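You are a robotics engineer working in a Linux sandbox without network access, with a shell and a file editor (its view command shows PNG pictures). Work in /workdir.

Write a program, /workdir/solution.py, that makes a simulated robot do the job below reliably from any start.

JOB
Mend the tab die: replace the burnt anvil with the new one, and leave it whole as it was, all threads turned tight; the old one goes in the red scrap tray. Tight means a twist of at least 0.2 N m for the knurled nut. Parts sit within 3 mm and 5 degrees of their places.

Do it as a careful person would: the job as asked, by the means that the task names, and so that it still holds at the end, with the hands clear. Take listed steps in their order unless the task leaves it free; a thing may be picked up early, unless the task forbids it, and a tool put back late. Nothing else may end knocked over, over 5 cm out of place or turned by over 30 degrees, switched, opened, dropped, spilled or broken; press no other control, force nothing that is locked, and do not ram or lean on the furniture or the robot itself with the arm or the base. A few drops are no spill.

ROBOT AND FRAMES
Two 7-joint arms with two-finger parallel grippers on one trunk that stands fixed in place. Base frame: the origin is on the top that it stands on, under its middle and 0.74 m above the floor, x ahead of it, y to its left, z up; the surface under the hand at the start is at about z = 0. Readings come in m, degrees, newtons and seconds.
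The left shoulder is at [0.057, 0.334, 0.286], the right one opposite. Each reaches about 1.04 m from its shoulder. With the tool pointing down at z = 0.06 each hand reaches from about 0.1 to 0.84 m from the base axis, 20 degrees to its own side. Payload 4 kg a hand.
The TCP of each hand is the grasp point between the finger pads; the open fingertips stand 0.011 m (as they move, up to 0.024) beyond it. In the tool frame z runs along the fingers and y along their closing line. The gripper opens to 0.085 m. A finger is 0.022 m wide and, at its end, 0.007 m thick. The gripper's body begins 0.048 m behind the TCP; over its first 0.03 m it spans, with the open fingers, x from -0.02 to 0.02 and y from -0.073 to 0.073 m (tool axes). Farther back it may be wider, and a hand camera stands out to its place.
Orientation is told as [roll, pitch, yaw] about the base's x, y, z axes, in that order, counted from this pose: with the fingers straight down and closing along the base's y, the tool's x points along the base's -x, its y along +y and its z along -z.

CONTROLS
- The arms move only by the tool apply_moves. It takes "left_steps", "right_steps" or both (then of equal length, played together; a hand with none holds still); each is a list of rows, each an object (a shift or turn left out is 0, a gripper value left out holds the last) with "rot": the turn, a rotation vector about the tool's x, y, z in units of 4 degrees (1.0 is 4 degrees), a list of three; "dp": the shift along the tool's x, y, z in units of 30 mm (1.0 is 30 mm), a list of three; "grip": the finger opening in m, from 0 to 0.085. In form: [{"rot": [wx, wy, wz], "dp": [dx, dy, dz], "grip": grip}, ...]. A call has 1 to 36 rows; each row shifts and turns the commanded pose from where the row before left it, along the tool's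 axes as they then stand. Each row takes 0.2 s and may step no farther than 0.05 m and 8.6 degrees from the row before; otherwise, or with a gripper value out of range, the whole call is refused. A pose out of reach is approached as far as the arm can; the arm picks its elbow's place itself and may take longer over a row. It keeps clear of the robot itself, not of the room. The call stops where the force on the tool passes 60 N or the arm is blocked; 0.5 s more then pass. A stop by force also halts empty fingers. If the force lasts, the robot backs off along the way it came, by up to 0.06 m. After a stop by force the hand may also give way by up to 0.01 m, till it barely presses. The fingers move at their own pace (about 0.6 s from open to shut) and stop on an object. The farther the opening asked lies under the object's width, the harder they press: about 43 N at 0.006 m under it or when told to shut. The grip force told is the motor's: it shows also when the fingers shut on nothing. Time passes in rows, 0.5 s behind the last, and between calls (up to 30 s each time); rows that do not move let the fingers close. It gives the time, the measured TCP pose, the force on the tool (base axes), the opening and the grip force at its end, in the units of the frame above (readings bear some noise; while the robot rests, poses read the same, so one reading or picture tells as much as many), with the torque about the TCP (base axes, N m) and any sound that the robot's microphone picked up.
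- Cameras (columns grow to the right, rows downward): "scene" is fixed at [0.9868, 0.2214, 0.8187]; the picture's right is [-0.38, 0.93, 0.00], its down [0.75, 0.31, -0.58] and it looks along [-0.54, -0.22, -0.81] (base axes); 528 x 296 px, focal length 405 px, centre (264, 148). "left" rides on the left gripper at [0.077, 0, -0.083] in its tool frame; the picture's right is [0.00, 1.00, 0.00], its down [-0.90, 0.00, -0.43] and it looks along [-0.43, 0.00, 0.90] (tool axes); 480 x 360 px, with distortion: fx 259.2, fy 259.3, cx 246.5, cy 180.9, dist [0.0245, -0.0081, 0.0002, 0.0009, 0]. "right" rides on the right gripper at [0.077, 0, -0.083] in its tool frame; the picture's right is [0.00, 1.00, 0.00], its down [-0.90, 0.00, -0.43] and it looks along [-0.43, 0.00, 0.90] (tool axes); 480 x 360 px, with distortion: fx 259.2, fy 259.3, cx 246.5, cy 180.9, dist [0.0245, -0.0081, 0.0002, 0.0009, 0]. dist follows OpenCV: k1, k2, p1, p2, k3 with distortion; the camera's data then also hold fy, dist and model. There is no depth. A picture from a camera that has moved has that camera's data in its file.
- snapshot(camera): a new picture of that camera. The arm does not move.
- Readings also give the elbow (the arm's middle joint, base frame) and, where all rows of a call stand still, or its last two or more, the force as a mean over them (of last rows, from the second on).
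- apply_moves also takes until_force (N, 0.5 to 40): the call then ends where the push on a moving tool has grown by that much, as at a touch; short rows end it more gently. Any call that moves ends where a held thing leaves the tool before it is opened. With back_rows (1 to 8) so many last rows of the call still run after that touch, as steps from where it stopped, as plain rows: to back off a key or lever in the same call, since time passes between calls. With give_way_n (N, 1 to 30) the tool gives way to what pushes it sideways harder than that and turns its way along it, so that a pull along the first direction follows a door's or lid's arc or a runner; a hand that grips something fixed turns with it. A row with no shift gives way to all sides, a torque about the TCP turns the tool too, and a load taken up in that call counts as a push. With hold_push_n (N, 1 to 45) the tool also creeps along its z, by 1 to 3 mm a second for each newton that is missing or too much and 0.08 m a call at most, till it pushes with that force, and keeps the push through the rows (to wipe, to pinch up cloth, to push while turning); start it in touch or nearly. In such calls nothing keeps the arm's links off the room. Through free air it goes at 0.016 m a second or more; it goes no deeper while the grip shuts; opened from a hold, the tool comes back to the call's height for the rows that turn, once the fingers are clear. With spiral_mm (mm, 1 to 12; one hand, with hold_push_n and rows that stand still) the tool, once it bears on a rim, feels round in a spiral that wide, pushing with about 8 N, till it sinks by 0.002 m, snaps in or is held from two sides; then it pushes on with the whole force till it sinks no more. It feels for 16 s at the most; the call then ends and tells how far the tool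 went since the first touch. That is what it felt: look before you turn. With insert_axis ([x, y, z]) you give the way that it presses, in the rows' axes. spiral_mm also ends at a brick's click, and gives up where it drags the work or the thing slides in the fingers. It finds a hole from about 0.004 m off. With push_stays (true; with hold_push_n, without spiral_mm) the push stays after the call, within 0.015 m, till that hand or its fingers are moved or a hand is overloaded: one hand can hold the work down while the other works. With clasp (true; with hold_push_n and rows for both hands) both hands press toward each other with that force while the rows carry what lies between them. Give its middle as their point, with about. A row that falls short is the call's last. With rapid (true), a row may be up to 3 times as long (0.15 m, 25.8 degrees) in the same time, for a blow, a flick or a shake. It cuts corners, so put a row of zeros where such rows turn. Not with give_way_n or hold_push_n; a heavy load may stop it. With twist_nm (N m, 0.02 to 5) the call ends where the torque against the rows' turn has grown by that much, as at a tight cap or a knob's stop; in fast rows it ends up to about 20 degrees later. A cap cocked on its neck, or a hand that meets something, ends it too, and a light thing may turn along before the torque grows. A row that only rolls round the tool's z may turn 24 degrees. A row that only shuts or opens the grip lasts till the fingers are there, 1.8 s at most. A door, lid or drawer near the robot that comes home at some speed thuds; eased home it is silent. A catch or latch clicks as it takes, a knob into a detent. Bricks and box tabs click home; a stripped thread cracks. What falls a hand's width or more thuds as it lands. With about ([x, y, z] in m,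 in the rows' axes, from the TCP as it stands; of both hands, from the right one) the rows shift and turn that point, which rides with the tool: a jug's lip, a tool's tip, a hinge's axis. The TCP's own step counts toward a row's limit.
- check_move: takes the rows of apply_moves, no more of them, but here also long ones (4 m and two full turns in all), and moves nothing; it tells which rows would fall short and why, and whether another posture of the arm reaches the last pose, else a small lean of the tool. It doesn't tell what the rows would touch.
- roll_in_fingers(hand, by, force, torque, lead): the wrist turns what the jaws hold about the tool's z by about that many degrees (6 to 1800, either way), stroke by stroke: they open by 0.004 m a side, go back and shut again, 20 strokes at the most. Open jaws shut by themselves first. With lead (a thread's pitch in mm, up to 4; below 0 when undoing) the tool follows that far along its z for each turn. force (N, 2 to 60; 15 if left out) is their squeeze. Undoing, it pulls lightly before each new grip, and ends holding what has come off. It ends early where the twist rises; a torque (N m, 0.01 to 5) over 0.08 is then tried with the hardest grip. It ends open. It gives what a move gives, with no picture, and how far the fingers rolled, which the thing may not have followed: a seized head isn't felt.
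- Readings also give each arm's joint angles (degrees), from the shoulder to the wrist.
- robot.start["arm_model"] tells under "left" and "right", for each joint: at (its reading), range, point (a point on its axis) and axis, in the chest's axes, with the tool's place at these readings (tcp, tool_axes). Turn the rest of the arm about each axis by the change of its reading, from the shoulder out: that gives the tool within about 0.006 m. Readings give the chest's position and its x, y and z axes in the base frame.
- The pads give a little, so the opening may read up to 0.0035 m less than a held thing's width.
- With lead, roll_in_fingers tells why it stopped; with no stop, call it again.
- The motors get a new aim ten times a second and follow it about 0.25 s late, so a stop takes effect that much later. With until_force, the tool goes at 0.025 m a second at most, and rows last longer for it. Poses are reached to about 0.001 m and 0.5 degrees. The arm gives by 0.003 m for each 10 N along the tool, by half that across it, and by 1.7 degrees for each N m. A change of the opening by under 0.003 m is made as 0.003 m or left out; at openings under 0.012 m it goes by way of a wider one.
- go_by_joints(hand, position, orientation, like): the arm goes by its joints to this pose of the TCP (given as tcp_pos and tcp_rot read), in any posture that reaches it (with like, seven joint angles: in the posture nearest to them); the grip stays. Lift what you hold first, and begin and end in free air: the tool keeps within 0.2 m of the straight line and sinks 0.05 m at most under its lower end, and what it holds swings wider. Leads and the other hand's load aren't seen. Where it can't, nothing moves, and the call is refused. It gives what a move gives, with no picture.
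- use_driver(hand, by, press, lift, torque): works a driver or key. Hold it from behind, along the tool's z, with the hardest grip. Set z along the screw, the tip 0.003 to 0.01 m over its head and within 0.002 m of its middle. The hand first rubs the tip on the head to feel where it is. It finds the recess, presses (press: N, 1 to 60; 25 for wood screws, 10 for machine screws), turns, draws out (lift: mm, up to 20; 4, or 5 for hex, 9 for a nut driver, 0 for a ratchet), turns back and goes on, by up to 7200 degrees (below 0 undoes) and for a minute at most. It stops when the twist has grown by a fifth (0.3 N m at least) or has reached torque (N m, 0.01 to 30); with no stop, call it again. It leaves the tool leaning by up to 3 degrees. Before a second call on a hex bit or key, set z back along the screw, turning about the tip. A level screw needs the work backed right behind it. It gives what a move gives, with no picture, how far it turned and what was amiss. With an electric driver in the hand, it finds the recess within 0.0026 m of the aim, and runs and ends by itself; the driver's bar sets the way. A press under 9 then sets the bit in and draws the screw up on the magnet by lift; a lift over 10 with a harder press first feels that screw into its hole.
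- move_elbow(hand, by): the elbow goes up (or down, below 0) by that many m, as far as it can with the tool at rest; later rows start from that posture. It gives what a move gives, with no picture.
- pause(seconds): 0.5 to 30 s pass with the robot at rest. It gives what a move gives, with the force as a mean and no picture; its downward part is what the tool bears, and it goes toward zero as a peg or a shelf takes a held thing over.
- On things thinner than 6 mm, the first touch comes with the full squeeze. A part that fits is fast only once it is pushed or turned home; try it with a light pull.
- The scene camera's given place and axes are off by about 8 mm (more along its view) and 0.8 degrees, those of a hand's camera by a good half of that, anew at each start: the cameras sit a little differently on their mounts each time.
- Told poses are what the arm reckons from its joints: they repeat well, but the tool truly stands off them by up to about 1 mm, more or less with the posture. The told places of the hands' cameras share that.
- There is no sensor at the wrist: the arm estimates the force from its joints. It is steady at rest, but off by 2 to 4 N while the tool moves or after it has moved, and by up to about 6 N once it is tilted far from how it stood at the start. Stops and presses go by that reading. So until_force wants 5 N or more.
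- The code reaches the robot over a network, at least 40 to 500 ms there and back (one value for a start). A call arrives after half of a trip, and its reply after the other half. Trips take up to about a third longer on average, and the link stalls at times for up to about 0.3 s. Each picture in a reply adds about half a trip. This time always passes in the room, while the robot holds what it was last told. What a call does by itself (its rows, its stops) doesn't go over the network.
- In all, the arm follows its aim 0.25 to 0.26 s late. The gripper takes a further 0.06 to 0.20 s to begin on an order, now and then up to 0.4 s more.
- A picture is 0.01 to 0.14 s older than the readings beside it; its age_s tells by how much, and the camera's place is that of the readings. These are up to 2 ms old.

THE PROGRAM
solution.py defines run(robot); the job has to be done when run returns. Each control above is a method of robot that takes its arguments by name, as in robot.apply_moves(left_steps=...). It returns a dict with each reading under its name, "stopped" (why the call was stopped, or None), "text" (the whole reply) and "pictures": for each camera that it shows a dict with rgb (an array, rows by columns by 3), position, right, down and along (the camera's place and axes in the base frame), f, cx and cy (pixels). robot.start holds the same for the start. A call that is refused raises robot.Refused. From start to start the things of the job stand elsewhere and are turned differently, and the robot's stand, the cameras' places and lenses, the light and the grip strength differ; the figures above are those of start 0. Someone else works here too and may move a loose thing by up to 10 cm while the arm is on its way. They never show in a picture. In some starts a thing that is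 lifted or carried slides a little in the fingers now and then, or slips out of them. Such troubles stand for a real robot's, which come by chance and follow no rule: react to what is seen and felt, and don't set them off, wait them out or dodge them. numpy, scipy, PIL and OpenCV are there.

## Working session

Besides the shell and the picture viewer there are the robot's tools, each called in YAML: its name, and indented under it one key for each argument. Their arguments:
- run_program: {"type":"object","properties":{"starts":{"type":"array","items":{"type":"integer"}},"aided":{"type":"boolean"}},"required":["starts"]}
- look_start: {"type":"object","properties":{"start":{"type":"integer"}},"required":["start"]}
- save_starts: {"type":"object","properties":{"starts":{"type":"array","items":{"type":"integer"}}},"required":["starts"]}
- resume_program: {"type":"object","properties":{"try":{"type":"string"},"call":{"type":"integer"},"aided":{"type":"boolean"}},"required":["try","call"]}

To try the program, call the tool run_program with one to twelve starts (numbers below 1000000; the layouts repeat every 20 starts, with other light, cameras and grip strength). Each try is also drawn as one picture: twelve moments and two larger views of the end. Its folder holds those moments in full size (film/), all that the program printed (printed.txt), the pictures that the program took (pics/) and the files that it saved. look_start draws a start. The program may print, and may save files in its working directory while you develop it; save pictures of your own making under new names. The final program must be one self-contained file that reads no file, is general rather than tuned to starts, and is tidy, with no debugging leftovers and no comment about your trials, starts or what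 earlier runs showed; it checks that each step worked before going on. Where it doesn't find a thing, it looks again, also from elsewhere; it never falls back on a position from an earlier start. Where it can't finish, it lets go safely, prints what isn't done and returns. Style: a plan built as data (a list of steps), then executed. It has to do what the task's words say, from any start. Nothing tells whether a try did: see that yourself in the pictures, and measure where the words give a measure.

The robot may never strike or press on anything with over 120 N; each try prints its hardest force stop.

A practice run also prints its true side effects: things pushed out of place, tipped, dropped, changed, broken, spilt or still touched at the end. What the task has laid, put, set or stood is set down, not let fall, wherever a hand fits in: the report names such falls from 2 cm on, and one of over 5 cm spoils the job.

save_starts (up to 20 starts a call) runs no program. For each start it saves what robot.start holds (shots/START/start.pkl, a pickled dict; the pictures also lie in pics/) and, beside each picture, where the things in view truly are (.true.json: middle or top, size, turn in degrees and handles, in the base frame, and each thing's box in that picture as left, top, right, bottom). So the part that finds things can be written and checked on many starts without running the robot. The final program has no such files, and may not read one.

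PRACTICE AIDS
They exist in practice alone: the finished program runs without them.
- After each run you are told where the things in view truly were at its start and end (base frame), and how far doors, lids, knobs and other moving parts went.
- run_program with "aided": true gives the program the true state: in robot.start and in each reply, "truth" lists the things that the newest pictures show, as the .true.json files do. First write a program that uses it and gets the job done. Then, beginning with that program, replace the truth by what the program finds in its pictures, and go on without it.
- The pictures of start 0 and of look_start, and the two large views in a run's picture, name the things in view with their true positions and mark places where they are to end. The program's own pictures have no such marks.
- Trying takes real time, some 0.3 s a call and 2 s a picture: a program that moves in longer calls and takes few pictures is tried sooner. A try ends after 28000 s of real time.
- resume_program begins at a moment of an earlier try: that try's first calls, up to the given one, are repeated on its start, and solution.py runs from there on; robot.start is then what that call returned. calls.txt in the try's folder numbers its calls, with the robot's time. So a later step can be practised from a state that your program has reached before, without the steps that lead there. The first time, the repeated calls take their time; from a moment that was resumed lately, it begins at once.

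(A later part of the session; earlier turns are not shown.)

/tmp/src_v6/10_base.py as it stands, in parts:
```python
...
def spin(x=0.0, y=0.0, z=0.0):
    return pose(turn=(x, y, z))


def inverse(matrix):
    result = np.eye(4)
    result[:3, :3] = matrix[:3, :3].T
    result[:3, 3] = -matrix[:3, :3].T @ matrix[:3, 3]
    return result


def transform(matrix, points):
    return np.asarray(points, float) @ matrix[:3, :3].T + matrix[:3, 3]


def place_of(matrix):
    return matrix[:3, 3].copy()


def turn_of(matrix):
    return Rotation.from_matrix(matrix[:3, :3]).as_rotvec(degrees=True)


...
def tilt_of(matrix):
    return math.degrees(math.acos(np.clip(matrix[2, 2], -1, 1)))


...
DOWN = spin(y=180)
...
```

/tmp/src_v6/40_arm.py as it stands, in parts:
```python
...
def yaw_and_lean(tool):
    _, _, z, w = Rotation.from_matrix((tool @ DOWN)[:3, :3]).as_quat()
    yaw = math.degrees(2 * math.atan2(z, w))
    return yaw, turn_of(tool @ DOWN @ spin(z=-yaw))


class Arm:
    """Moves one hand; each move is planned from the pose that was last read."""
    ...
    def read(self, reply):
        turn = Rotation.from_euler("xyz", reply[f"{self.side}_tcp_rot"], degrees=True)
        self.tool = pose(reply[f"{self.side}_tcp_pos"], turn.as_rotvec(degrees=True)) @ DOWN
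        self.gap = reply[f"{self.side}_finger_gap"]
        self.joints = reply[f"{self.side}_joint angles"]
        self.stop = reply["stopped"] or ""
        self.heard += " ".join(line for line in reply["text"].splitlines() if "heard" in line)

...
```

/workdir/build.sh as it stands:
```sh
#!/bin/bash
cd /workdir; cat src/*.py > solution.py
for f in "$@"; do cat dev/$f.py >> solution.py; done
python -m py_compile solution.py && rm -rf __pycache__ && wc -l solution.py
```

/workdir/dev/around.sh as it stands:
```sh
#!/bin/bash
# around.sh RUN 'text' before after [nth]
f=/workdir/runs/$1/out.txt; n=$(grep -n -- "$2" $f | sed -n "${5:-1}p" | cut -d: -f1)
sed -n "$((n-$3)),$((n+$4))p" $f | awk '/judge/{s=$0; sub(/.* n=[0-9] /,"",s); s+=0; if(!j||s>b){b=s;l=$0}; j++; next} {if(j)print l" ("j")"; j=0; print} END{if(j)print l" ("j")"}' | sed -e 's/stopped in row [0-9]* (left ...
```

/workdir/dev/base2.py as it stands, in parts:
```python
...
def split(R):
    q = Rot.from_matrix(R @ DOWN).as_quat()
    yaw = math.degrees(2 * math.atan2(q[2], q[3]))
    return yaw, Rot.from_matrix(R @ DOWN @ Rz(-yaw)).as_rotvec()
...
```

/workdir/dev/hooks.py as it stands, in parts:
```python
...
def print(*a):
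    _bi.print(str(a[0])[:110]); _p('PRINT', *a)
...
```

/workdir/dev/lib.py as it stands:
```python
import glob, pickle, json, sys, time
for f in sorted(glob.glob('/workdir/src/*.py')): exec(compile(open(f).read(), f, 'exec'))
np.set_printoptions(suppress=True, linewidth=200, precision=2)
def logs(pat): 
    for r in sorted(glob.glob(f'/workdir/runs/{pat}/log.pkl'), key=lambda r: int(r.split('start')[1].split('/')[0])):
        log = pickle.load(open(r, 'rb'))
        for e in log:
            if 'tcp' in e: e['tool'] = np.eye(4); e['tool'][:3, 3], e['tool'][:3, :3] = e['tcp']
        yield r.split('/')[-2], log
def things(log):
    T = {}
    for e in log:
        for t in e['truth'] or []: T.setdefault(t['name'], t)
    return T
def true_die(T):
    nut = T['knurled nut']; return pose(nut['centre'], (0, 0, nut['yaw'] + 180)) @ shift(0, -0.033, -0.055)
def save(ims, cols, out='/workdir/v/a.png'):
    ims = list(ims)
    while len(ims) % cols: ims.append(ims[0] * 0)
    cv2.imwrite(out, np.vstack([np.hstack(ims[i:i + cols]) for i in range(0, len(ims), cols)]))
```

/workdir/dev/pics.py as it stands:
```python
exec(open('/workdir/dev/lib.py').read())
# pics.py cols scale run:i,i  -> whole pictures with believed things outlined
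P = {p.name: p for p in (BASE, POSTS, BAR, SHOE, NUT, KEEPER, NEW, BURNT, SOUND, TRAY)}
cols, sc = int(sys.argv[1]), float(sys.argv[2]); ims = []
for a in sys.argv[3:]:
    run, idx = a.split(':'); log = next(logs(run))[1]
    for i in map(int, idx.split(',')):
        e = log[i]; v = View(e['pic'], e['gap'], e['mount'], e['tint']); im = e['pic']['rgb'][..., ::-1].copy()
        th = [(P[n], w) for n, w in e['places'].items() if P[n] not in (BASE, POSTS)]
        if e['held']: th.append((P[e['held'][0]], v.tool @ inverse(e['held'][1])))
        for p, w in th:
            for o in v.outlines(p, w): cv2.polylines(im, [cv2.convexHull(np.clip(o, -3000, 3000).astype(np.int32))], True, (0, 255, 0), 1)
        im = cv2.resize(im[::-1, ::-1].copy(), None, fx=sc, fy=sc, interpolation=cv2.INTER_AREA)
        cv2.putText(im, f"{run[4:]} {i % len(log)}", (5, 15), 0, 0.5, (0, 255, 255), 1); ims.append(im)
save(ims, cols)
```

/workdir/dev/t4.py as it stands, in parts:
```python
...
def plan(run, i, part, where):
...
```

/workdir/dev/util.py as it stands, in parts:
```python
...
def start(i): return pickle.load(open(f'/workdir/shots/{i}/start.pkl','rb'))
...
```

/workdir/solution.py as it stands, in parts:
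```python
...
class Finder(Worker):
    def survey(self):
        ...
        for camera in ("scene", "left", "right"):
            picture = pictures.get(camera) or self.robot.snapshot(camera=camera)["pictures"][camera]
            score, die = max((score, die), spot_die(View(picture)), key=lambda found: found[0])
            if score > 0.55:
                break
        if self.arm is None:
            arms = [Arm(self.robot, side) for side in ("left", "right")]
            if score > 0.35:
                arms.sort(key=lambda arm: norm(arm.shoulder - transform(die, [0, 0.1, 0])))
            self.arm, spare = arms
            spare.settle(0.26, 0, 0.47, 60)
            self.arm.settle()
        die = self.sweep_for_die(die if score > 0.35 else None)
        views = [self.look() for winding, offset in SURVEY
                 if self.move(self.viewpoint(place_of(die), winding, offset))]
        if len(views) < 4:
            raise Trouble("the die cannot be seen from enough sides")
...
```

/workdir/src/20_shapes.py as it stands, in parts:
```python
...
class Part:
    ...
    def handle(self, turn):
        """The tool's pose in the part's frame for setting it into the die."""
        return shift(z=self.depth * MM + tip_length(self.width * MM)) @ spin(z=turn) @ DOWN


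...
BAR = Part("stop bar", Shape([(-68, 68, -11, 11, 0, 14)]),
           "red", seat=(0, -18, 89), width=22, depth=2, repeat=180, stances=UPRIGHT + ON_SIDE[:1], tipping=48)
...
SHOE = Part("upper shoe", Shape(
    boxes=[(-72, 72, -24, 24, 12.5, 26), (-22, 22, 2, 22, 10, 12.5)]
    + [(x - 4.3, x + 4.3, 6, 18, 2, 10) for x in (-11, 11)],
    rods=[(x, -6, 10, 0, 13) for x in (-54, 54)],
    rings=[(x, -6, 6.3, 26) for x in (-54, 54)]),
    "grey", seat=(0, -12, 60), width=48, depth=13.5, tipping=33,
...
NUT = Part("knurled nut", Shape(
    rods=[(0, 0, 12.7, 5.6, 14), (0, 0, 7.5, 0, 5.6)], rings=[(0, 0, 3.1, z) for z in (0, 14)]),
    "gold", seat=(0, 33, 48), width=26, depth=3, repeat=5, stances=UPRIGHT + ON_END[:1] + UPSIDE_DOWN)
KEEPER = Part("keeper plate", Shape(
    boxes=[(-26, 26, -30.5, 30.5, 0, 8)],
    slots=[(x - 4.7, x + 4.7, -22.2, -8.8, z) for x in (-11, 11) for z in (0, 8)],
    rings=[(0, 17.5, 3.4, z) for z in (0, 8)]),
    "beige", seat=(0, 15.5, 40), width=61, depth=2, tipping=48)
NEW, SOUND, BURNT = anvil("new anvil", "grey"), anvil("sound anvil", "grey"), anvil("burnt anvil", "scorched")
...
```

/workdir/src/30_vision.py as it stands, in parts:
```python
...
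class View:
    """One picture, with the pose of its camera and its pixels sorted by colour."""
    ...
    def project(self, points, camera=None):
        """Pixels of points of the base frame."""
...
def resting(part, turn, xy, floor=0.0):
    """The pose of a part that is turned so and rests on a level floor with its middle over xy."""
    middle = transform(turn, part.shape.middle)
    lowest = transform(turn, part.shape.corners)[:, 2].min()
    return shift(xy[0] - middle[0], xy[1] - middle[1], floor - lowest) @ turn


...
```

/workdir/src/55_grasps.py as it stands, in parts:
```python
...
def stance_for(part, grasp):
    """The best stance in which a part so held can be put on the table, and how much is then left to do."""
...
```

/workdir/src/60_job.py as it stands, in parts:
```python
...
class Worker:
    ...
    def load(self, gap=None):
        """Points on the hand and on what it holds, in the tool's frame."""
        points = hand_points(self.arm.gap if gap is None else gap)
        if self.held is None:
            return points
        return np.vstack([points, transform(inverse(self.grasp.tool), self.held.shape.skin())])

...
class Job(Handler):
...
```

```bash
cd /workdir && cat > dev/t14.py <<'E'
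exec(open('/workdir/dev/t4.py').read().split("if __name__ == '__main__':\n  for")[0])
_us = Job.usable; C = []
def us(self, part, group, slack, margin):
    r = list(_us(self, part, group, slack, margin)); w = self.bench.places[part]
    C.extend((round(m, 2), round(g.width * 1000), round(tilt_of(w @ g.tool @ DOWN)), stance_for(part, g)[1], slack) for m, g in r); return r
Job.usable = us
_re = Job.rearrange
def re_(self, part):
    C.clear(); w = self.bench.places[part]; print('    at', place_of(w), 'top', w[:3, 2]); _re(self, part); print('      ', sorted(set(C), reverse=True)[:6])
Job.rearrange = re_
for part in (NUT, BURNT):
    plan('018_start0', 30, part, resting(part, spin(x=180), (-0.13, -0.13)))
E
timeout 500 python dev/t14.py | sed -e 's/np.float64//g' -e 's/ tips in part \[[^]]*\]//' | cut -c1-230
```

```text
    at [ 0.37 -0.11  0.01] top [ 0. -0. -1.]
  take width 25.4 slack 16 lean 54 -> up [-1.  0.  0.] lean 36 [ 0.33 -0.1   0.01] 7.7 s
       [((-0.89), 25, 54, 1.5, 0.016), ((-1.02), 25, 60, 1.5, 0.016), ((-1.62), 25, 0, 3, 0.016), ((-1.68), 25, 36, 3, 0.016), ((-1.71), 25, 36, 3, 0.016), ((-1.72), 25, 18, 3, 0.016)]
    at [ 0.33 -0.1   0.01] top [-0.71  0.71  0.  ]
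  take width 14.0 slack 16 lean 0 -> up [-1.  0.  0.] lean 0 [0.63 0.14 0.01] 24.1 s
       [((0.77), 25, 30, 0, 0.016), ((0.68), 25, 36, 0, 0.016), ((-0.06), 14, 0, 1.5, 0.016), ((-0.14), 25, 18, 1.5, 0.016), ((-0.14), 25, 0, 1.5, 0.016), ((-0.17), 14, 18, 1.5, 0.016)]
    at [0.63 0.14 0.01] top [-0.71 -0.71  0.  ]
  take width 14.0 slack 16 lean 0 -> up [-1.  0.  0.] lean 0 [0.34 0.   0.01] 45.8 s
       [((0.77), 25, 30, 0, 0.016), ((0.68), 25, 36, 0, 0.016), ((-0.06), 14, 0, 1.5, 0.016), ((-0.14), 25, 18, 1.5, 0.016), ((-0.14), 25, 0, 1.5, 0.016), ((-0.17), 14, 18, 1.5, 0.016)]
    at [0.34 0.   0.01] top [ 0. -1.  0.]
  take width 25.4 slack 16 lean 30 -> up [0. 0. 1.] lean 60 [0.68 0.11 0.  ] 54.1 s
       [((0.77), 25, 30, 0, 0.016), ((0.68), 25, 36, 0, 0.016), ((-0.06), 14, 0, 1.5, 0.016), ((-0.14), 25, 18, 1.5, 0.016), ((-0.14), 25, 0, 1.5, 0.016), ((-0.17), 14, 18, 1.5, 0.016)]
  take width 26.0 slack 16 lean 0 done
    at [ 0.37 -0.11  0.03] top [ 0. -0. -1.]
  take width 20.0 slack 16 lean 30 -> up [1. 0. 0.] lean 60 [ 0.36 -0.04  0.01] 1.8 s
       [((-0.35), 20, 30, 1.5, 0.016), ((-0.38), 20, 36, 1.5, 0.016), ((-0.44), 20, 54, 1.5, 0.016), ((-0.46), 20, 60, 1.5, 0.016), ((-0.66), 14, 30, 2, 0.016), ((-0.7), 14, 36, 2, 0.016)]
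    at [ 0.36 -0.04  0.01] top [1. 0. 0.]
  take width 20.0 slack 16 lean 0 -> up [1. 0. 0.] lean 0 [ 0.34 -0.01  0.01] 5.1 s
       [((-0.09), 20, 0, 1.5, 0.016), ((-0.21), 20, 18, 1.5, 0.016), ((-0.24), 28, 0, 1.5, 0.016), ((-0.25), 28, 0, 1.5, 0.016), ((-0.26), 28, 18, 1.5, 0.016), ((-0.29), 20, 30, 1.5, 0.016)]
    at [ 0.34 -0.01  0.01] top [-1. -0.  0.]
  take width 20.0 slack 16 lean 30 -> up [0. 0. 1.] lean 60 [ 0.35 -0.05  0.  ] 7.6 s
       [((0.65), 20, 30, 0, 0.016), ((0.64), 20, 36, 0, 0.016), ((0.54), 20, 60, 0, 0.016), ((0.38), 20, 54, 0, 0.016), ((-0.09), 20, 0, 1.5, 0.016), ((-0.21), 20, 18, 1.5, 0.016)]
  take width 12.0 slack 16 lean 0 done
```

```bash
cd /workdir && python - <<'E'
exec(open('/workdir/dev/lib.py').read())
log = next(logs('035_start2011'))[1]; ims = []
for i in (26, 49, 24, 50):
    e = log[i]; v = View(e['pic'], e['gap'], e['mount'], e['tint']); c = v.project(transform(e['places']['keeper plate'], KEEPER.shape.middle)).astype(int)
    im = cv2.getRectSubPix(np.ascontiguousarray(e['pic']['rgb'][..., ::-1]), (170, 130) if i in (24, 50) else (102, 78), tuple(map(float, c)))
    ims.append(cv2.resize(im, (510, 390), interpolation=cv2.INTER_CUBIC))
save(ims, 2)
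E
```

```text
(no output)
```

View /workdir/v/a.png

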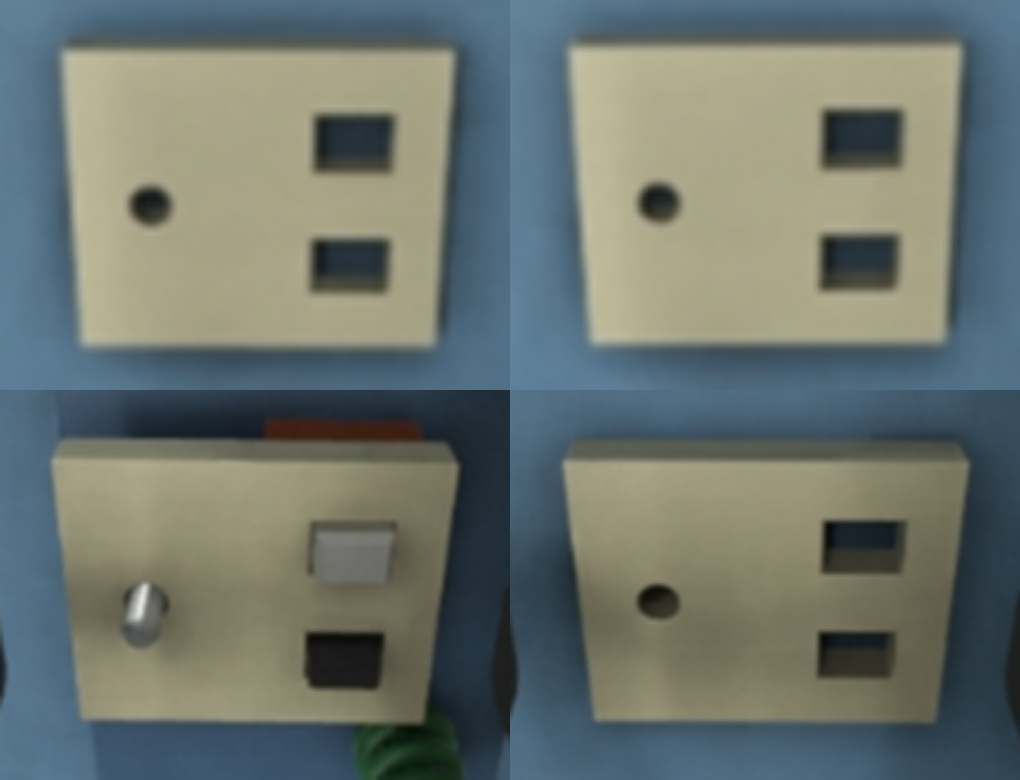

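```bash
cd /workdir && cp -r src /tmp/src_v7 && ./build.sh hooks && sed -i 's/arms.sort(key=lambda arm: norm(arm.shoulder - transform(die, \[0, 0.1, 0\])))/arms.reverse()/' solution.py && grep -n "arms.reverse" solution.py
```

```text
1808 solution.py
1239:                arms.reverse()
```

run_program:
  starts: [2104,2116]
  aided: true

```text
start 2104: the program ran to its end; ended at 1245 s after 490 calls; force stops 0; side effects: none; picture: runs/038_start2104/film.png
truly, at the start (base frame, m): anvil middle [0.511, 0.025, 0.038], turned -180.0 degrees; new anvil middle [0.42, -0.092, 0.007], turned 163.0 degrees; keeper plate middle [0.5, 0.041, 0.044], turned -180.0 degrees; upper die shoe middle [0.5, 0.013, 0.073], turned -180.0 degrees; knurled nut middle [0.5, 0.058, 0.055], turned -180.0 degrees; stop bar middle [0.5, 0.007, 0.096], turned 180.0 degrees; burnt anvil middle [0.489, 0.025, 0.038], turned -180.0 degrees; red scrap tray top [0.715, -0.03, 0.004], turned -177.0 degrees; die leaflet middle [0.51, -0.277, 0.133], turned 179.0 degrees; anvil holder middle [0.467, -0.128, 0.005], turned 168.0 degrees
truly, at the end (base frame, m): anvil middle [0.51, 0.025, 0.038], turned 180.0 degrees; new anvil middle [0.489, 0.025, 0.038], turned 180.0 degrees; keeper plate middle [0.499, 0.041, 0.044], turned 180.0 degrees; upper die shoe middle [0.306, 0.1, 0.013], turned 180.0 degrees; knurled nut middle [0.575, -0.095, 0.007], turned 44.0 degrees; stop bar middle [0.501, 0.16, 0.007], turned -180.0 degrees; burnt anvil middle [0.716, -0.028, 0.018], turned -155.0 degrees; red scrap tray top [0.715, -0.03, 0.004], turned -177.0 degrees; anvil holder middle [0.467, -0.128, 0.005], turned 168.0 degrees; die leaflet middle [0.51, -0.277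, 0.133], turned 179.0 degrees; scrap tray middle [0.715, -0.03, 0.015], turned -177.0 degrees
set the new anvil in its pocket: the hand did not get there
set the new anvil in its pocket: the new anvil does not go into its seat
set the new anvil in its pocket: the hand did not get there
set the new anvil in its pocket: the new anvil does not go into its seat
put back the keeper plate: the keeper plate does not go into its seat
turn the knurled nut tight: the knurled nut does not go into its seat
turn the knurled nut tight: the knurled nut does not go into its seat
turn the knurled nut tight: the knurled nut does not go into its seat
turn the knurled nut tight: the knurled nut does not go into its seat
turn the knurled nut tight: the knurled nut does not go into its seat
turn the knurled nut tight: the knurled nut does not go into its seat
turn the knurled nut tight: the knurled nut does not go into its seat
Not done: turn the knurled nut tight; put back the upper shoe; press the stop bar home; see that the burnt anv

start 2116: the program ran to its end; ended at 120 s after 51 calls; force stops 0; side effects: none; picture: runs/038_start2116/film.png
truly, at the start (base frame, m): new anvil middle [0.45, -0.146, 0.014], turned -9.0 degrees; keeper plate middle [0.55, 0.041, 0.044], turned -180.0 degrees; upper die shoe middle [0.55, 0.013, 0.073], turned -180.0 degrees; knurled nut middle [0.55, 0.058, 0.055], turned -180.0 degrees; stop bar middle [0.55, 0.007, 0.096], turned 180.0 degrees; red scrap tray top [0.765, -0.03, 0.004], turned -177.0 degrees; die leaflet middle [0.598, -0.332, 0.133], turned -173.0 degrees; anvil holder middle [0.4, -0.065, 0.005], turned 180.0 degrees
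truly, at the end (base frame, m): new anvil middle [0.45, -0.146, 0.014], turned -9.0 degrees; keeper plate middle [0.55, 0.041, 0.044], turned -180.0 degrees; upper die shoe middle [0.55, 0.013, 0.073], turned -180.0 degrees; knurled nut middle [0.55, 0.058, 0.055], turned -180.0 degrees; stop bar middle [0.55, 0.007, 0.097], turned -180.0 degrees; red scrap tray top [0.765, -0.03, 0.004], turned -177.0 degrees; anvil holder middle [0.4, -0.065, 0.005], turned 180.0 degrees; scrap tray middle [0.765, -0.03, 0.015], turned -177.0 degrees; die leaflet middle [0.598, -0.332, 0.133], turned -173.0 degrees
take off the stop bar: there is no room for the stop bar
take off the stop bar: there is no room for the stop bar
take off the stop bar: there is no room for the stop bar
take off the stop bar: there is no room for the stop bar
take off the stop bar: there is no room for the stop bar
take off the stop bar: there is no room for the stop bar
take off the stop bar: there is no room for the stop bar
Not done: take off the stop bar; take off the upper shoe; undo the knurled nut; take off the keeper plate; tel
```

```bash
cd /workdir && W=150 dev/around.sh 038_start2104 'STEP find the die' 0 22; W=150 dev/around.sh 038_start2104 'did not get there' 4 12;  W=260 dev/around.sh 038_start2104 'nut does not go' 19 0 | head -12; echo; W=150 dev/around.sh 038_start2116 'no room' 6 2; cp runs/038_start2116/relief.png v/b.png
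```

```text
STEP find the die cpu 0
 #1 [364.1 -94.9 338.3] [0. 0. 0.] F [0. 0. 0.] 0.0851 J 11 3 80 139 
 #2 go_by {'position': [np.float64(0.3184), np.float64(0.3352), 0.47], 'orientation': [0, 0, 60], 'like': [10, 15, 0, 70, 0, 100, 110]} [364.1 -94.9 3
 #3 [363.7 -95.4 440.2] [ 0.1 -0.1 0.1] F [ 0.5 0.2 -1.1] 0.0851 J 11 3 99 140 
 #4 go_by {'position': [np.float64(0.4823), np.float64(-0.2848), 0.44], 'orientation': [0, 0, -170], 'like': [10, 15, 0, 70, 0, 100, 0]} [ 481.7 -285.
 #5 [535. 27.8 299. ] [ 0.1 0. -142.9] F [ 0.5 -0.3 -0.9] 0.0851 J 42 6 92 -3 
 #6 picture 0
 #7 [535.1 54.9 260.3] [ -0.4 -0.2 -140.3] F [-0.2 -0.2 0. ] 0.0851 J 46 6 88 -2 
 #8 picture 1
 #9 [572.1 18.5 219.2] [ 0.1 0. 109.7] F [-0.2 0. -0.7] 0.0851 J 47 -10 83 -99 
 #10 picture 2
 #11 [482.7 -25.1 170.8] [ 0.1 -0.1 164.7] F [ 1. 1. -0.6] 0.0851 J 36 -1 62 -50 
 #12 picture 3
 #13 [459.7 82.3 192.4] [ -0.1 -0.2 -140.3] F [-0.4 0.9 -0.4] 0.0851 J 42 9 72 -12 
 #14 picture 4
 #15 [446.6 19.1 170.7] [ 0.2 -0.1 -85.5] F [0.7 1.8 0.1] 0.0851 J 38 18 64 38 
 #16 picture 5
 #17 [505. 98.5 222.3] [ -0.1 0.1 -30.5] F [-0.3 0.7 -0.1] 0.0851 J 51 28 86 92 
 #18 picture 6
STEP find the new anvil cpu 3
 #19 [426.9 -90.7 129.9] [ -0.2 0. -145.9] F [0.5 0.4 0.2] 0.0851 J 30 7 48 -5 
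 #20 picture 7
 #21 [427.1 -91.1 130.1] [ -0.3 0. 139. ] F [ 0.4 0.6 -0.9] 0.0851 J 29 -6 47 -68 
 #176 {'hold_push_n': 10, 'spiral_mm': 4} [490.4 23.6 65. ] [ -2.8 0.7 -179.7] F [ 5. 12.7 4.2] 0.0121 J 48 12 48 -47 the right tool went since the fi
 #177 picture 50
 GRASP new anvil slide [ 0. -0. -0.5] [ 0. -0. 0.] err [1.5 2. 0.5] yaw 0.3 tilt 2.9/3
 #178 [498.2 -75.6 56.9] [ 1.8 -1. 179.6] F [ 0.5 -0.5 0.3] 0.0121 J 45 13 48 -42 
PRINT set the new anvil in its pocket: the hand did not get there
 #179 [498.6 -75.3 87.4] [ 1.8 -1. 179.6] F [ 1.9 -0.6 -1.6] 0.0121 J 42 12 52 -41 
 #180 [489.9 27.8 89. ] [ 0. 0.2 179.9] F [ 0.3 -1.3 -0.6] 0.0121 J 47 12 56 -49 
 #181 picture 51
 GRASP new anvil slide [-0. -0. 1.] [ 0. -0. -0.] err [ 0.9 2.3 -0.2] yaw -0.1 tilt 0.2/3
 #182 [489.9 27.7 89.1] [ 0. 0.2 180. ] F [ 0.4 -1.4 -0.6] 0.0121 J 47 12 56 -49 
 #183 {'until_force': 10} [490.6 27.9 73.7] [ 0.1 0.2 180. ] F [0.1 0. 0.7] 0.0121 J 48 13 54 -49 stopped in row 12 (right hand): the force on the too
 FEEL left 11.7
 #184 {'hold_push_n': 10, 'spiral_mm': 4} [489.1 25.1 65.6] [ 0.2 0.4 -179.5] F [ 0.8 -0.3 1. ] 0.0121 J 48 13 52 -49 stopped in row 3 (right hand): i
 #185 picture 52
 GRASP new anvil slide [-0. -0. -0.1] [-0. -0. 0.] err [0.4 1.8 0.3] yaw 0.5 tilt 0.4/3
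 #186 [621. -32.1 62.8] [ -0.1 0.2 180. ] F [-0.1 0.7 -0.2] 0.0121 J 58 12 64 -34 
 #187 picture 53
 #315 [499.9 60.2 102.6] [ 0. -0.1 -24.9] F [ 0.9 -0.5 -1.3] 0.0259 J 56 37 68 90 
 #316 picture 92
 GRASP knurled nut slide [ 0. -0. -4.7] [-0. 0. -0.] err [-0. 2.1 1. ] yaw -17.9 tilt 0.1/0
 #317 [501.4 59.7 102.8] [ 0. -0.1 -24.9] F [ 0.6 -0.9 -1.2] 0.0259 J 56 37 68 90 
 #318 {'until_force': 10} [501.1 59.7 82.5] [ 0. -0.1 -24.9] F [-0.5 -0.8 -0.9] 0.0259 J 57 38 66 89 stopped in row 16 (right hand): the force on the tool changed by as much as was asked; the
 FEEL left 12.8
 #319 {'hold_push_n': 10, 'spiral_mm': 4} [497.8 59.2 79. ] [ 0.5 -0.3 -25.1] F [ 0.7 0.6 -0.9] 0.0256 J 56 38 64 89 stopped in row 3 (right hand): it sank and bears again, or is held from two sides; the com the right tool went since the first touch: [-0.0033,
 #320 picture 93
 GRASP knurled nut slide [-0. -0. -0.8] [-0. 0. -0.] err [0.3 2.6 0.9] yaw -20.1 tilt 0.6/0
 #321 [575.8 -92.8 45.2] [ -0.1 0. -120. ] F [ 0.5 -0.2 0.5] 0.0256 J 52 18 52 23 
 #322 picture 94
 GRASP knurled nut slide [ 0. 0. -0.9] [-0. -0. -0.] err [1.4 3. 1.9] yaw -20.0 tilt 0.1/0

 judge stop bar xyZ n=1 0.88 moved 0.8 0.0 err [ 1.1 2.1 -0. ] yaw 0.0 tilt 0.0/0 (1)
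 #37 [550.8 7.7 134.6] [ 0. -0.1 179.9] F [-1.2 -1. 0. ] 0.0376 J 47 -2 66 -33 
 #38 {'until_force': 10} [550.2 8.4 114. ] [ 0. -0.2 179.9] F [-0.7 -2.5 -0.6] 0.0376 J 48 -2 64 -33 
 FEEL left -0.7
 #39 [550.5 7.5 114.5] [ -0.1 0.3 179.9] F [-0.6 -4.3 1.5] 0.0221 J 48 -2 63 -33 
 #40 [549.8 8.7 144.3] [ -0.1 0. 179.9] F [-0.2 -2.4 -0.9] 0.0221 J 46 -2 67 -33 heard: pop
PRINT take off the stop bar: there is no room for the stop bar
 #41 [550.6 8.7 174.5] [ -0.1 0. 179.9] F [-1.8 1. -1.7] 0.0221 J 45 -2 72 -33 
PRINT take off the stop bar: there is no room for the stop bar
```

View /workdir/v/b.png

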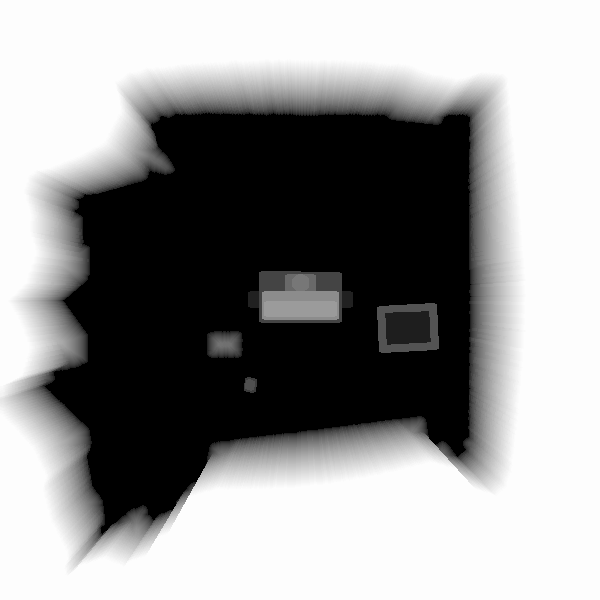

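```bash
cd /workdir && cat > dev/t15.py <<'E'
exec(open('/workdir/dev/lib.py').read())
for pat in sys.argv[1:]:
  for run, log in logs(pat):
    e = next(x for x in log if x['mount'] is not None); die = e['places']['die base']
    out = open(f'/workdir/runs/{run}/out.txt').read()
    import re
    sl = [float(m.split()[-1]) for m in re.findall(r'GRASP [a-z ]+ slide \[([^]]*)\]', out)]
    pic = log[1]['pic']; v = View(pic, 0.085)
    print(run[9:], 'mount', place_of(e['mount']) * 1000, turn_of(e['mount']), 'die', place_of(die)[:2] * 1000, 'slides', np.array(sl[:11]))
E
python dev/t15.py '038_*' '032_start106*' | cut -c1-200; grep -n "GRASP\|STEP" runs/038_start2104/out.txt | sed -n 4,22p | cut -c1-130; python dev/pics.py 3 1 038_start2104:51,91,92
```

```text
2104 mount [ -1.21  -2.21 -14.35] [0.22 0.22 0.11] die [501.36  27.19] slides [-3.5 -0.  -3.4 -0.   0.6 -3.4 -0.1 -1.8 -4.  -0.5  1. ]
2116 mount [ 0.86  2.94 -6.96] [ 0.3   0.51 -0.37] die [551.37  27.24] slides []
1060 mount [ 2.06 -1.8  -3.51] [-0.22  0.61 -0.09] die [500.37  24.83] slides [-0.6  0.4  0.6 -0.2 -0.5 -1.4 -0.5  4.7 -1.5 -1.6  3.9]
1061 mount [-0.18 -2.25 -4.71] [ 0.12  0.27 -0.6 ] die [500.32  75.48] slides [ 0.6 -0.2  1.7 -0.3 -0.5 -0.5 -0.8 -1.5 -1.  -6.3  1.4]
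1063 mount [-0.93  1.   -4.14] [ 0.03 -0.29  0.33] die [549.31  74.38] slides [ 1.  -0.1  1.8 -0.2  0.5 -0.4 -1.4 -0.5 -0.2  0. ]
1064 mount [-1.57 -0.96 -4.92] [ 0.19 -0.41 -0.12] die [499.39  24.37] slides [ 0.8 -0.1 -1.3 -1.  -0.9 -0.9 -0.6  0.  -0.7  0.2 -0.7]
1066 mount [-2.33 -0.62 -2.81] [-0.12  0.32 -0.16] die [499.18  24.87] slides [ 0.5 -1.1 -1.5 -0.9 -0.4 -0.6 -1.1 -1.1  0.1 -2.5]
46:STEP take off the stop bar cpu 7
60:    GRASP stop bar slide [ 0.   0.  -3.5] [-0.  0. -0.] err [ 1.3  3.4 -0.3] yaw 0.1 tilt 0.3/0
65:    GRASP stop bar slide [-0. -0. -0.] [0. 0. 0.] err [1.4 3.2 0.2] yaw 0.0 tilt 0.2/0
71:STEP take off the upper shoe cpu 8
85:    GRASP upper shoe slide [-0.  -0.  -3.4] [-0.  0. -0.] err [1.1 3.7 0.1] yaw -0.0 tilt 0.2/0
90:    GRASP upper shoe slide [ 0. -0. -0.] [-0. -0. -0.] err [0.8 3.9 0. ] yaw -0.0 tilt 0.2/0
96:STEP undo the knurled nut cpu 10
129:    GRASP knurled nut slide [-0.  -0.   0.6] [ 0. -0. -0.] err [-1.  -0.5 -3.2] yaw 18.4 tilt 0.2/0
148:STEP take off the keeper plate cpu 13
162:    GRASP keeper plate slide [-0.  -0.  -3.4] [-0. -0.  0.] err [2.1 2.2 0.4] yaw -0.4 tilt 0.1/0
167:    GRASP keeper plate slide [-0.   0.  -0.1] [-0. -0. -0.] err [1.4 2.4 0.5] yaw -0.3 tilt 0.2/0
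182:STEP tell the burnt anvil from the sound one cpu 16
185:STEP put the burnt anvil in the scrap tray cpu 16
216:STEP set the new anvil in its pocket cpu 17
232:    GRASP new anvil slide [-0.   0.  -1.8] [ 0. -0.  0.] err [ 1.   2.1 -2.4] yaw 0.0 tilt 0.2/0
260:    GRASP new anvil slide [-0. -0. -4.] [0. 0. 0.] err [1.5 1.9 0.3] yaw 0.2 tilt 0.3/0
266:    GRASP new anvil slide [ 0.  -0.  -0.5] [ 0. -0.  0.] err [1.5 2.  0.5] yaw 0.3 tilt 2.9/3
272:    GRASP new anvil slide [-0. -0.  1.] [ 0. -0. -0.] err [ 0.9  2.3 -0.2] yaw -0.1 tilt 0.2/3
278:    GRASP new anvil slide [-0.  -0.  -0.1] [-0. -0.  0.] err [0.4 1.8 0.3] yaw 0.5 tilt 0.4/3
```

View /workdir/v/a.png

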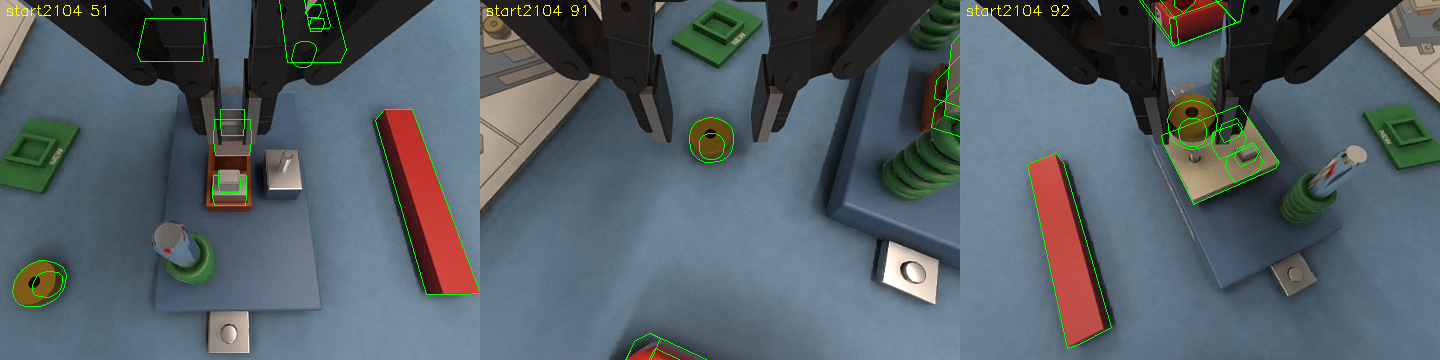

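```bash
cd /workdir && python - <<'E'
exec(open('/workdir/dev/lib.py').read())
N = {'upper shoe': 'upper die shoe'}; P = {p.name: p for p in (BAR, SHOE, NUT, KEEPER, NEW, BURNT)}
for run in ('038_start2104', '035_start2007'):
    log = next(logs(run))[1]; k = 0
    for i, e in enumerate(log):
        if e['held'] and k < 13:
            t = next((t for t in e['truth'] if t['name'] == N.get(e['held'][0], e['held'][0])), None)
            if not t: continue
            v = View(e['pic'], e['gap']); p = P[e['held'][0]]; k += 1
            mid = (p.shape.corners.min(0) + p.shape.corners.max(0)) / 2
            nominal = v.tool[2, 3] - p.handle(0)[2, 3] + mid[2]
            print(run[9:], i, p.name[-6:], place_of(v.tool) * 1000, 'true - nominal z %.1f' % ((t['centre'][2] - nominal) * 1000), 'grasp - nominal %.1f' % ((e['held'][1][2, 3] - p.handle(0)[2, 3]) * 1000))
E
W=130 dev/around.sh 038_start2104 'picture 91' 1 9
```

```text
2104 13 op bar [502.9  161.83  47.41] true - nominal z 3.3 grasp - nominal 0.5
2104 14 op bar [503.04 162.62  22.96] true - nominal z 2.7 grasp - nominal -2.9
2104 18 r shoe [306.52 103.54  58.49] true - nominal z 2.7 grasp - nominal 0.6
2104 19 r shoe [307.25 102.81  31.36] true - nominal z 2.8 grasp - nominal -2.8
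2104 23 ed nut [561.99 -91.57  47.82] true - nominal z 2.6 grasp - nominal 0.0
2104 29  plate [336.15 -30.82  42.95] true - nominal z 3.0 grasp - nominal 0.0
2104 30  plate [336.43 -30.59  16.96] true - nominal z 3.0 grasp - nominal -3.4
2104 38  anvil [695.9  -37.9  156.73] true - nominal z 4.0 grasp - nominal 0.0
2104 39  anvil [713.33 -29.16  76.77] true - nominal z 4.0 grasp - nominal 0.0
2104 40  anvil [714.44 -27.23  42.32] true - nominal z 4.4 grasp - nominal 0.0
2104 44  anvil [394.15 238.16  45.14] true - nominal z 21.6 grasp - nominal -18.3
2104 49  anvil [490.45  28.82  90.06] true - nominal z 3.7 grasp - nominal 0.0
2104 50  anvil [490.18  24.86  61.69] true - nominal z 4.1 grasp - nominal -4.0
2007 13 op bar [602.23 -44.93  50.48] true - nominal z 0.2 grasp - nominal 0.0
2007 17 r shoe [662.49 209.03  58.64] true - nominal z 0.5 grasp - nominal 0.0
2007 21 ed nut [467.14 150.01  50.98] true - nominal z -0.6 grasp - nominal 0.0
2007 25  plate [391.63  89.26  44.77] true - nominal z -0.8 grasp - nominal 0.0
2007 31  anvil [770.17  40.22 154.12] true - nominal z 2.6 grasp - nominal 0.0
2007 32  anvil [797.31  26.09  81.83] true - nominal z 1.9 grasp - nominal 0.0
2007 33  anvil [800.63  25.02  46.56] true - nominal z 2.2 grasp - nominal 0.0
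2007 37  anvil [590.62  75.73  93.68] true - nominal z 1.1 grasp - nominal 0.0
2007 44  plate [601.56  91.02  96.75] true - nominal z 0.2 grasp - nominal 0.0
2007 54 ed nut [505.66 186.34  50.92] true - nominal z 0.5 grasp - nominal -38.6
2007 57 ed nut [466.44 150.27  51.25] true - nominal z 0.2 grasp - nominal -38.6
2007 60 ed nut [464.9  302.85  52.36] true - nominal z 4.1 grasp - nominal -35.2
2007 63 ed nut [518.07 203.21  49.83] true - nominal z 4.6 grasp - nominal -1.9
 #309 [563.9 -88.9 44.1] [ -0.2 -0.1 -155.7] F [ 0.9 -1.5 0.2] 0.0428 J 50 11 50 -9 
 #310 picture 91
 judge knurled nut xyZ n=1 0.79 moved 0.6 0.8 err [2.1 2.1 0. ] yaw -18.3 tilt 0.0/0 (1)
 #311 [564.2 -89.4 44.2] [ 0.3 0. -155.7] F [ 0.5 -0.8 0.5] 0.0428 J 50 12 50 -10 
 #312 {'until_force': 10} [563.9 -89. 25.6] [ -0.2 -0.1 -155.2] F [ 1.5 -0.4 0.5] 0.0425 J 52 12 48 -9 
 FEEL left 0.0
 #313 [564. -89. 25.6] [ -0.2 0. -155.2] F [ 1.4 -0.3 0.4] 0.0259 J 52 12 48 -9 
 #314 [563.9 -89.2 45.4] [ -0.2 0. -155.2] F [ 0.7 -0.9 -1.9] 0.0259 J 50 11 50 -9 
 #315 [499.9 60.2 102.6] [ 0. -0.1 -24.9] F [ 0.9 -0.5 -1.3] 0.0259 J 56 37 68 90 
 #316 picture 92
 GRASP knurled nut slide [ 0. -0. -4.7] [-0. 0. -0.] err [-0. 2.1 1. ] yaw -17.9 tilt 0.1/0
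```

```bash
cd /workdir && python - <<'E'
exec(open('/workdir/dev/lib.py').read())
import re
R = {'left': [], 'right': []}
for s in range(20):
    st = pickle.load(open(f'shots/{s}/start.pkl', 'rb'))
    for side in R:
        a = Arm.__new__(Arm); a.side = side; a.heard = ''; a.read(st)
        d = inverse(a.tool) @ View(st['pictures'][side]).tool; R[side].append(np.r_[place_of(d) * 1000, turn_of(d)])
for side in R: print(side, 'mean', np.mean(R[side], 0), 'sd', np.std(R[side], 0), 'max', np.abs(R[side]).max(0))
for run in ['038_start2104', '038_start2116', '035_start2007', '035_start2009'] + [f'032_start{s}' for s in (1060, 1061, 1063, 1064, 1066, 1070, 1072, 1074, 1075, 1077, 1078, 1079)]:
    log = next(logs(run))[1]; L = open(f'runs/{run}/out.txt').read().split('\n'); D = []
    for i, l in enumerate(L):
        m = re.search(r'picture (\d+)', l)
        if m and int(m[1]) < 30 and ' apply ' in L[i - 1] and 'dist' in log[int(m[1])]['pic']:
            p = np.array(re.search(r'\[\s*([-\d.]+)\s+([-\d.]+)\s+([-\d.]+)\s*\]', L[i - 1]).groups(), float)
            t = View(log[int(m[1])]['pic']).tool; D.append(t[:3, :3].T @ (place_of(t) * 1000 - p))
    print(run[9:], np.median(D, 0), end='; ')
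E
grep -n "HAND_CAMERA\|view.tool\|\.tool = " src/*.py | cut -c1-150
```

```text
left mean [-0.08  0.09 -0.01  0.01  0.   -0.  ] sd [0.3  0.32 0.14 0.05 0.04 0.05] max [0.72 0.71 0.25 0.13 0.11 0.11]
right mean [ 0.72 -0.16  0.95  0.01  0.01 -0.03] sd [1.28 0.99 0.17 0.06 0.06 0.05] max [2.12 1.68 1.31 0.16 0.11 0.12]
2104 [ 0.12 -1.55  3.34]; 2116 [ 1.16 -0.87  0.99]; 2007 [0.63 0.35 0.01]; 2009 [ 0.17  0.64 -0.12]; 1060 [0.44 0.15 0.22]; 1061 [ 0.39 -0.17 -0.05]; 1063 [-0.27  0.05  0.07]; 1064 [-0.06  0.45 -0.13]; 1066 [ 0.15 -0.41  0.09]; 1070 [-0.3  -0.1  -0.14]; 1072 [-0.06  0.31  0.21]; 1074 [ 0.37 -0.15 -0.05]; 1075 [0.42 0.16 0.1 ]; 1077 [-0.19  0.37  0.1 ]; 1078 [-0.05 -0.38  0.02]; 1079 [ 0.08 -0.45 -0.12]; src/30_vision.py:8:HAND_CAMERA = shift(0.0769, 0, -0.0835) @ spin(y=-25.5) @ spin(z=90)
src/30_vision.py:19:        self.tool = told @ inverse(HAND_CAMERA)
src/40_arm.py:44:        self.tool = pose(reply[f"{self.side}_tcp_pos"], turn.as_rotvec(degrees=True)) @ DOWN
src/40_arm.py:130:            self.tool = targets[-1]
src/40_arm.py:137:            self.tool = tool
src/60_job.py:91:        if apart(view.tool, self.arm.tool)[0] < 3 * MM:
src/60_job.py:92:            self.arm.tool = view.tool
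src/60_job.py:114:        held = [(self.held, self.held_pose(view.tool))] if self.held and self.held not in without else []
src/60_job.py:258:            score, where = judge([view], self.held, self.held_pose(view.tool @ shift(z=slide)),
src/60_job.py:259:                                 self.bench.others(), "z", (3, 1.5), view.tool)
src/60_job.py:260:            found.append((score - 6 * apart(where, self.held_pose(view.tool))[0], where))
src/60_job.py:263:            self.grasp = dataclasses.replace(self.grasp, tool=inverse(where) @ view.tool)
src/60_job.py:413:            bare = view.share("table", ground, view.cover(view.fingers + [(self.held, self.held_pose(view.tool))], 6))
```

```bash
cd /workdir && python - <<'E'
exec(open('/workdir/dev/lib.py').read())
import re
for run in ['038_start2104', '038_start2116']:
    log = next(logs(run))[1]; L = open(f'runs/{run}/out.txt').read().split('\n'); k = 0
    for i, l in enumerate(L):
        m = re.search(r'picture (\d+)', l)
        if m and int(m[1]) in (0, 2, 4, 6, 7, 11, 13, 18, 23, 39) and ' apply ' in L[i - 1]:
            p = np.array(re.search(r'\[\s*([-\d.]+)\s+([-\d.]+)\s+([-\d.]+)\s*\]', L[i - 1]).groups(), float)
            t = View(log[int(m[1])]['pic']).tool
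            print(run[9:], m[1], p.round(), round(yaw_and_lean(t)[0]), 'base diff', (place_of(t) * 1000 - p).round(1))
E
```

```text
2104 0 [535.  28. 299.] 217 base diff [ 0.3  0.9 -3.2]
2104 2 [572.  18. 219.] 110 base diff [ 1.   2.3 -3. ]
2104 4 [460.  82. 192.] 220 base diff [ 0.3  0.9 -3.3]
2104 6 [505.  98. 222.] -31 base diff [ 2.   1.2 -3. ]
2104 7 [427. -91. 130.] 214 base diff [ 0.5  1.  -3.3]
2104 11 [502.   9. 216.] 180 base diff [ 0.3  1.7 -3.4]
2104 13 [503. 160.  51.] 180 base diff [ 0.   1.6 -3.4]
2104 18 [306. 102.  62.] 180 base diff [ 0.   1.5 -3.2]
2104 23 [562. -93.  51.] 225 base diff [ 0.2  1.  -3.5]
2104 39 [713. -31.  80.] 205 base diff [ 0.5  1.4 -3.2]
2116 0 [538. -12. 302.] 214 base diff [ 0.9  1.2 -0.8]
2116 2 [593.  -4. 228.] 107 base diff [ 0.9  1.4 -0.8]
2116 4 [516.  90. 190.] 216 base diff [ 0.9  1.7 -1.1]
2116 6 [532.  79. 227.] -34 base diff [ 0.9  1.4 -0.9]
2116 7 [ 536. -251.  200.] 190 base diff [ 0.8  1.  -0.8]
2116 11 [ 450. -146.  131.] 131 base diff [ 0.9  1.5 -0.7]
2116 13 [720. -50. 155.] 204 base diff [ 1.2  1.5 -1. ]
```

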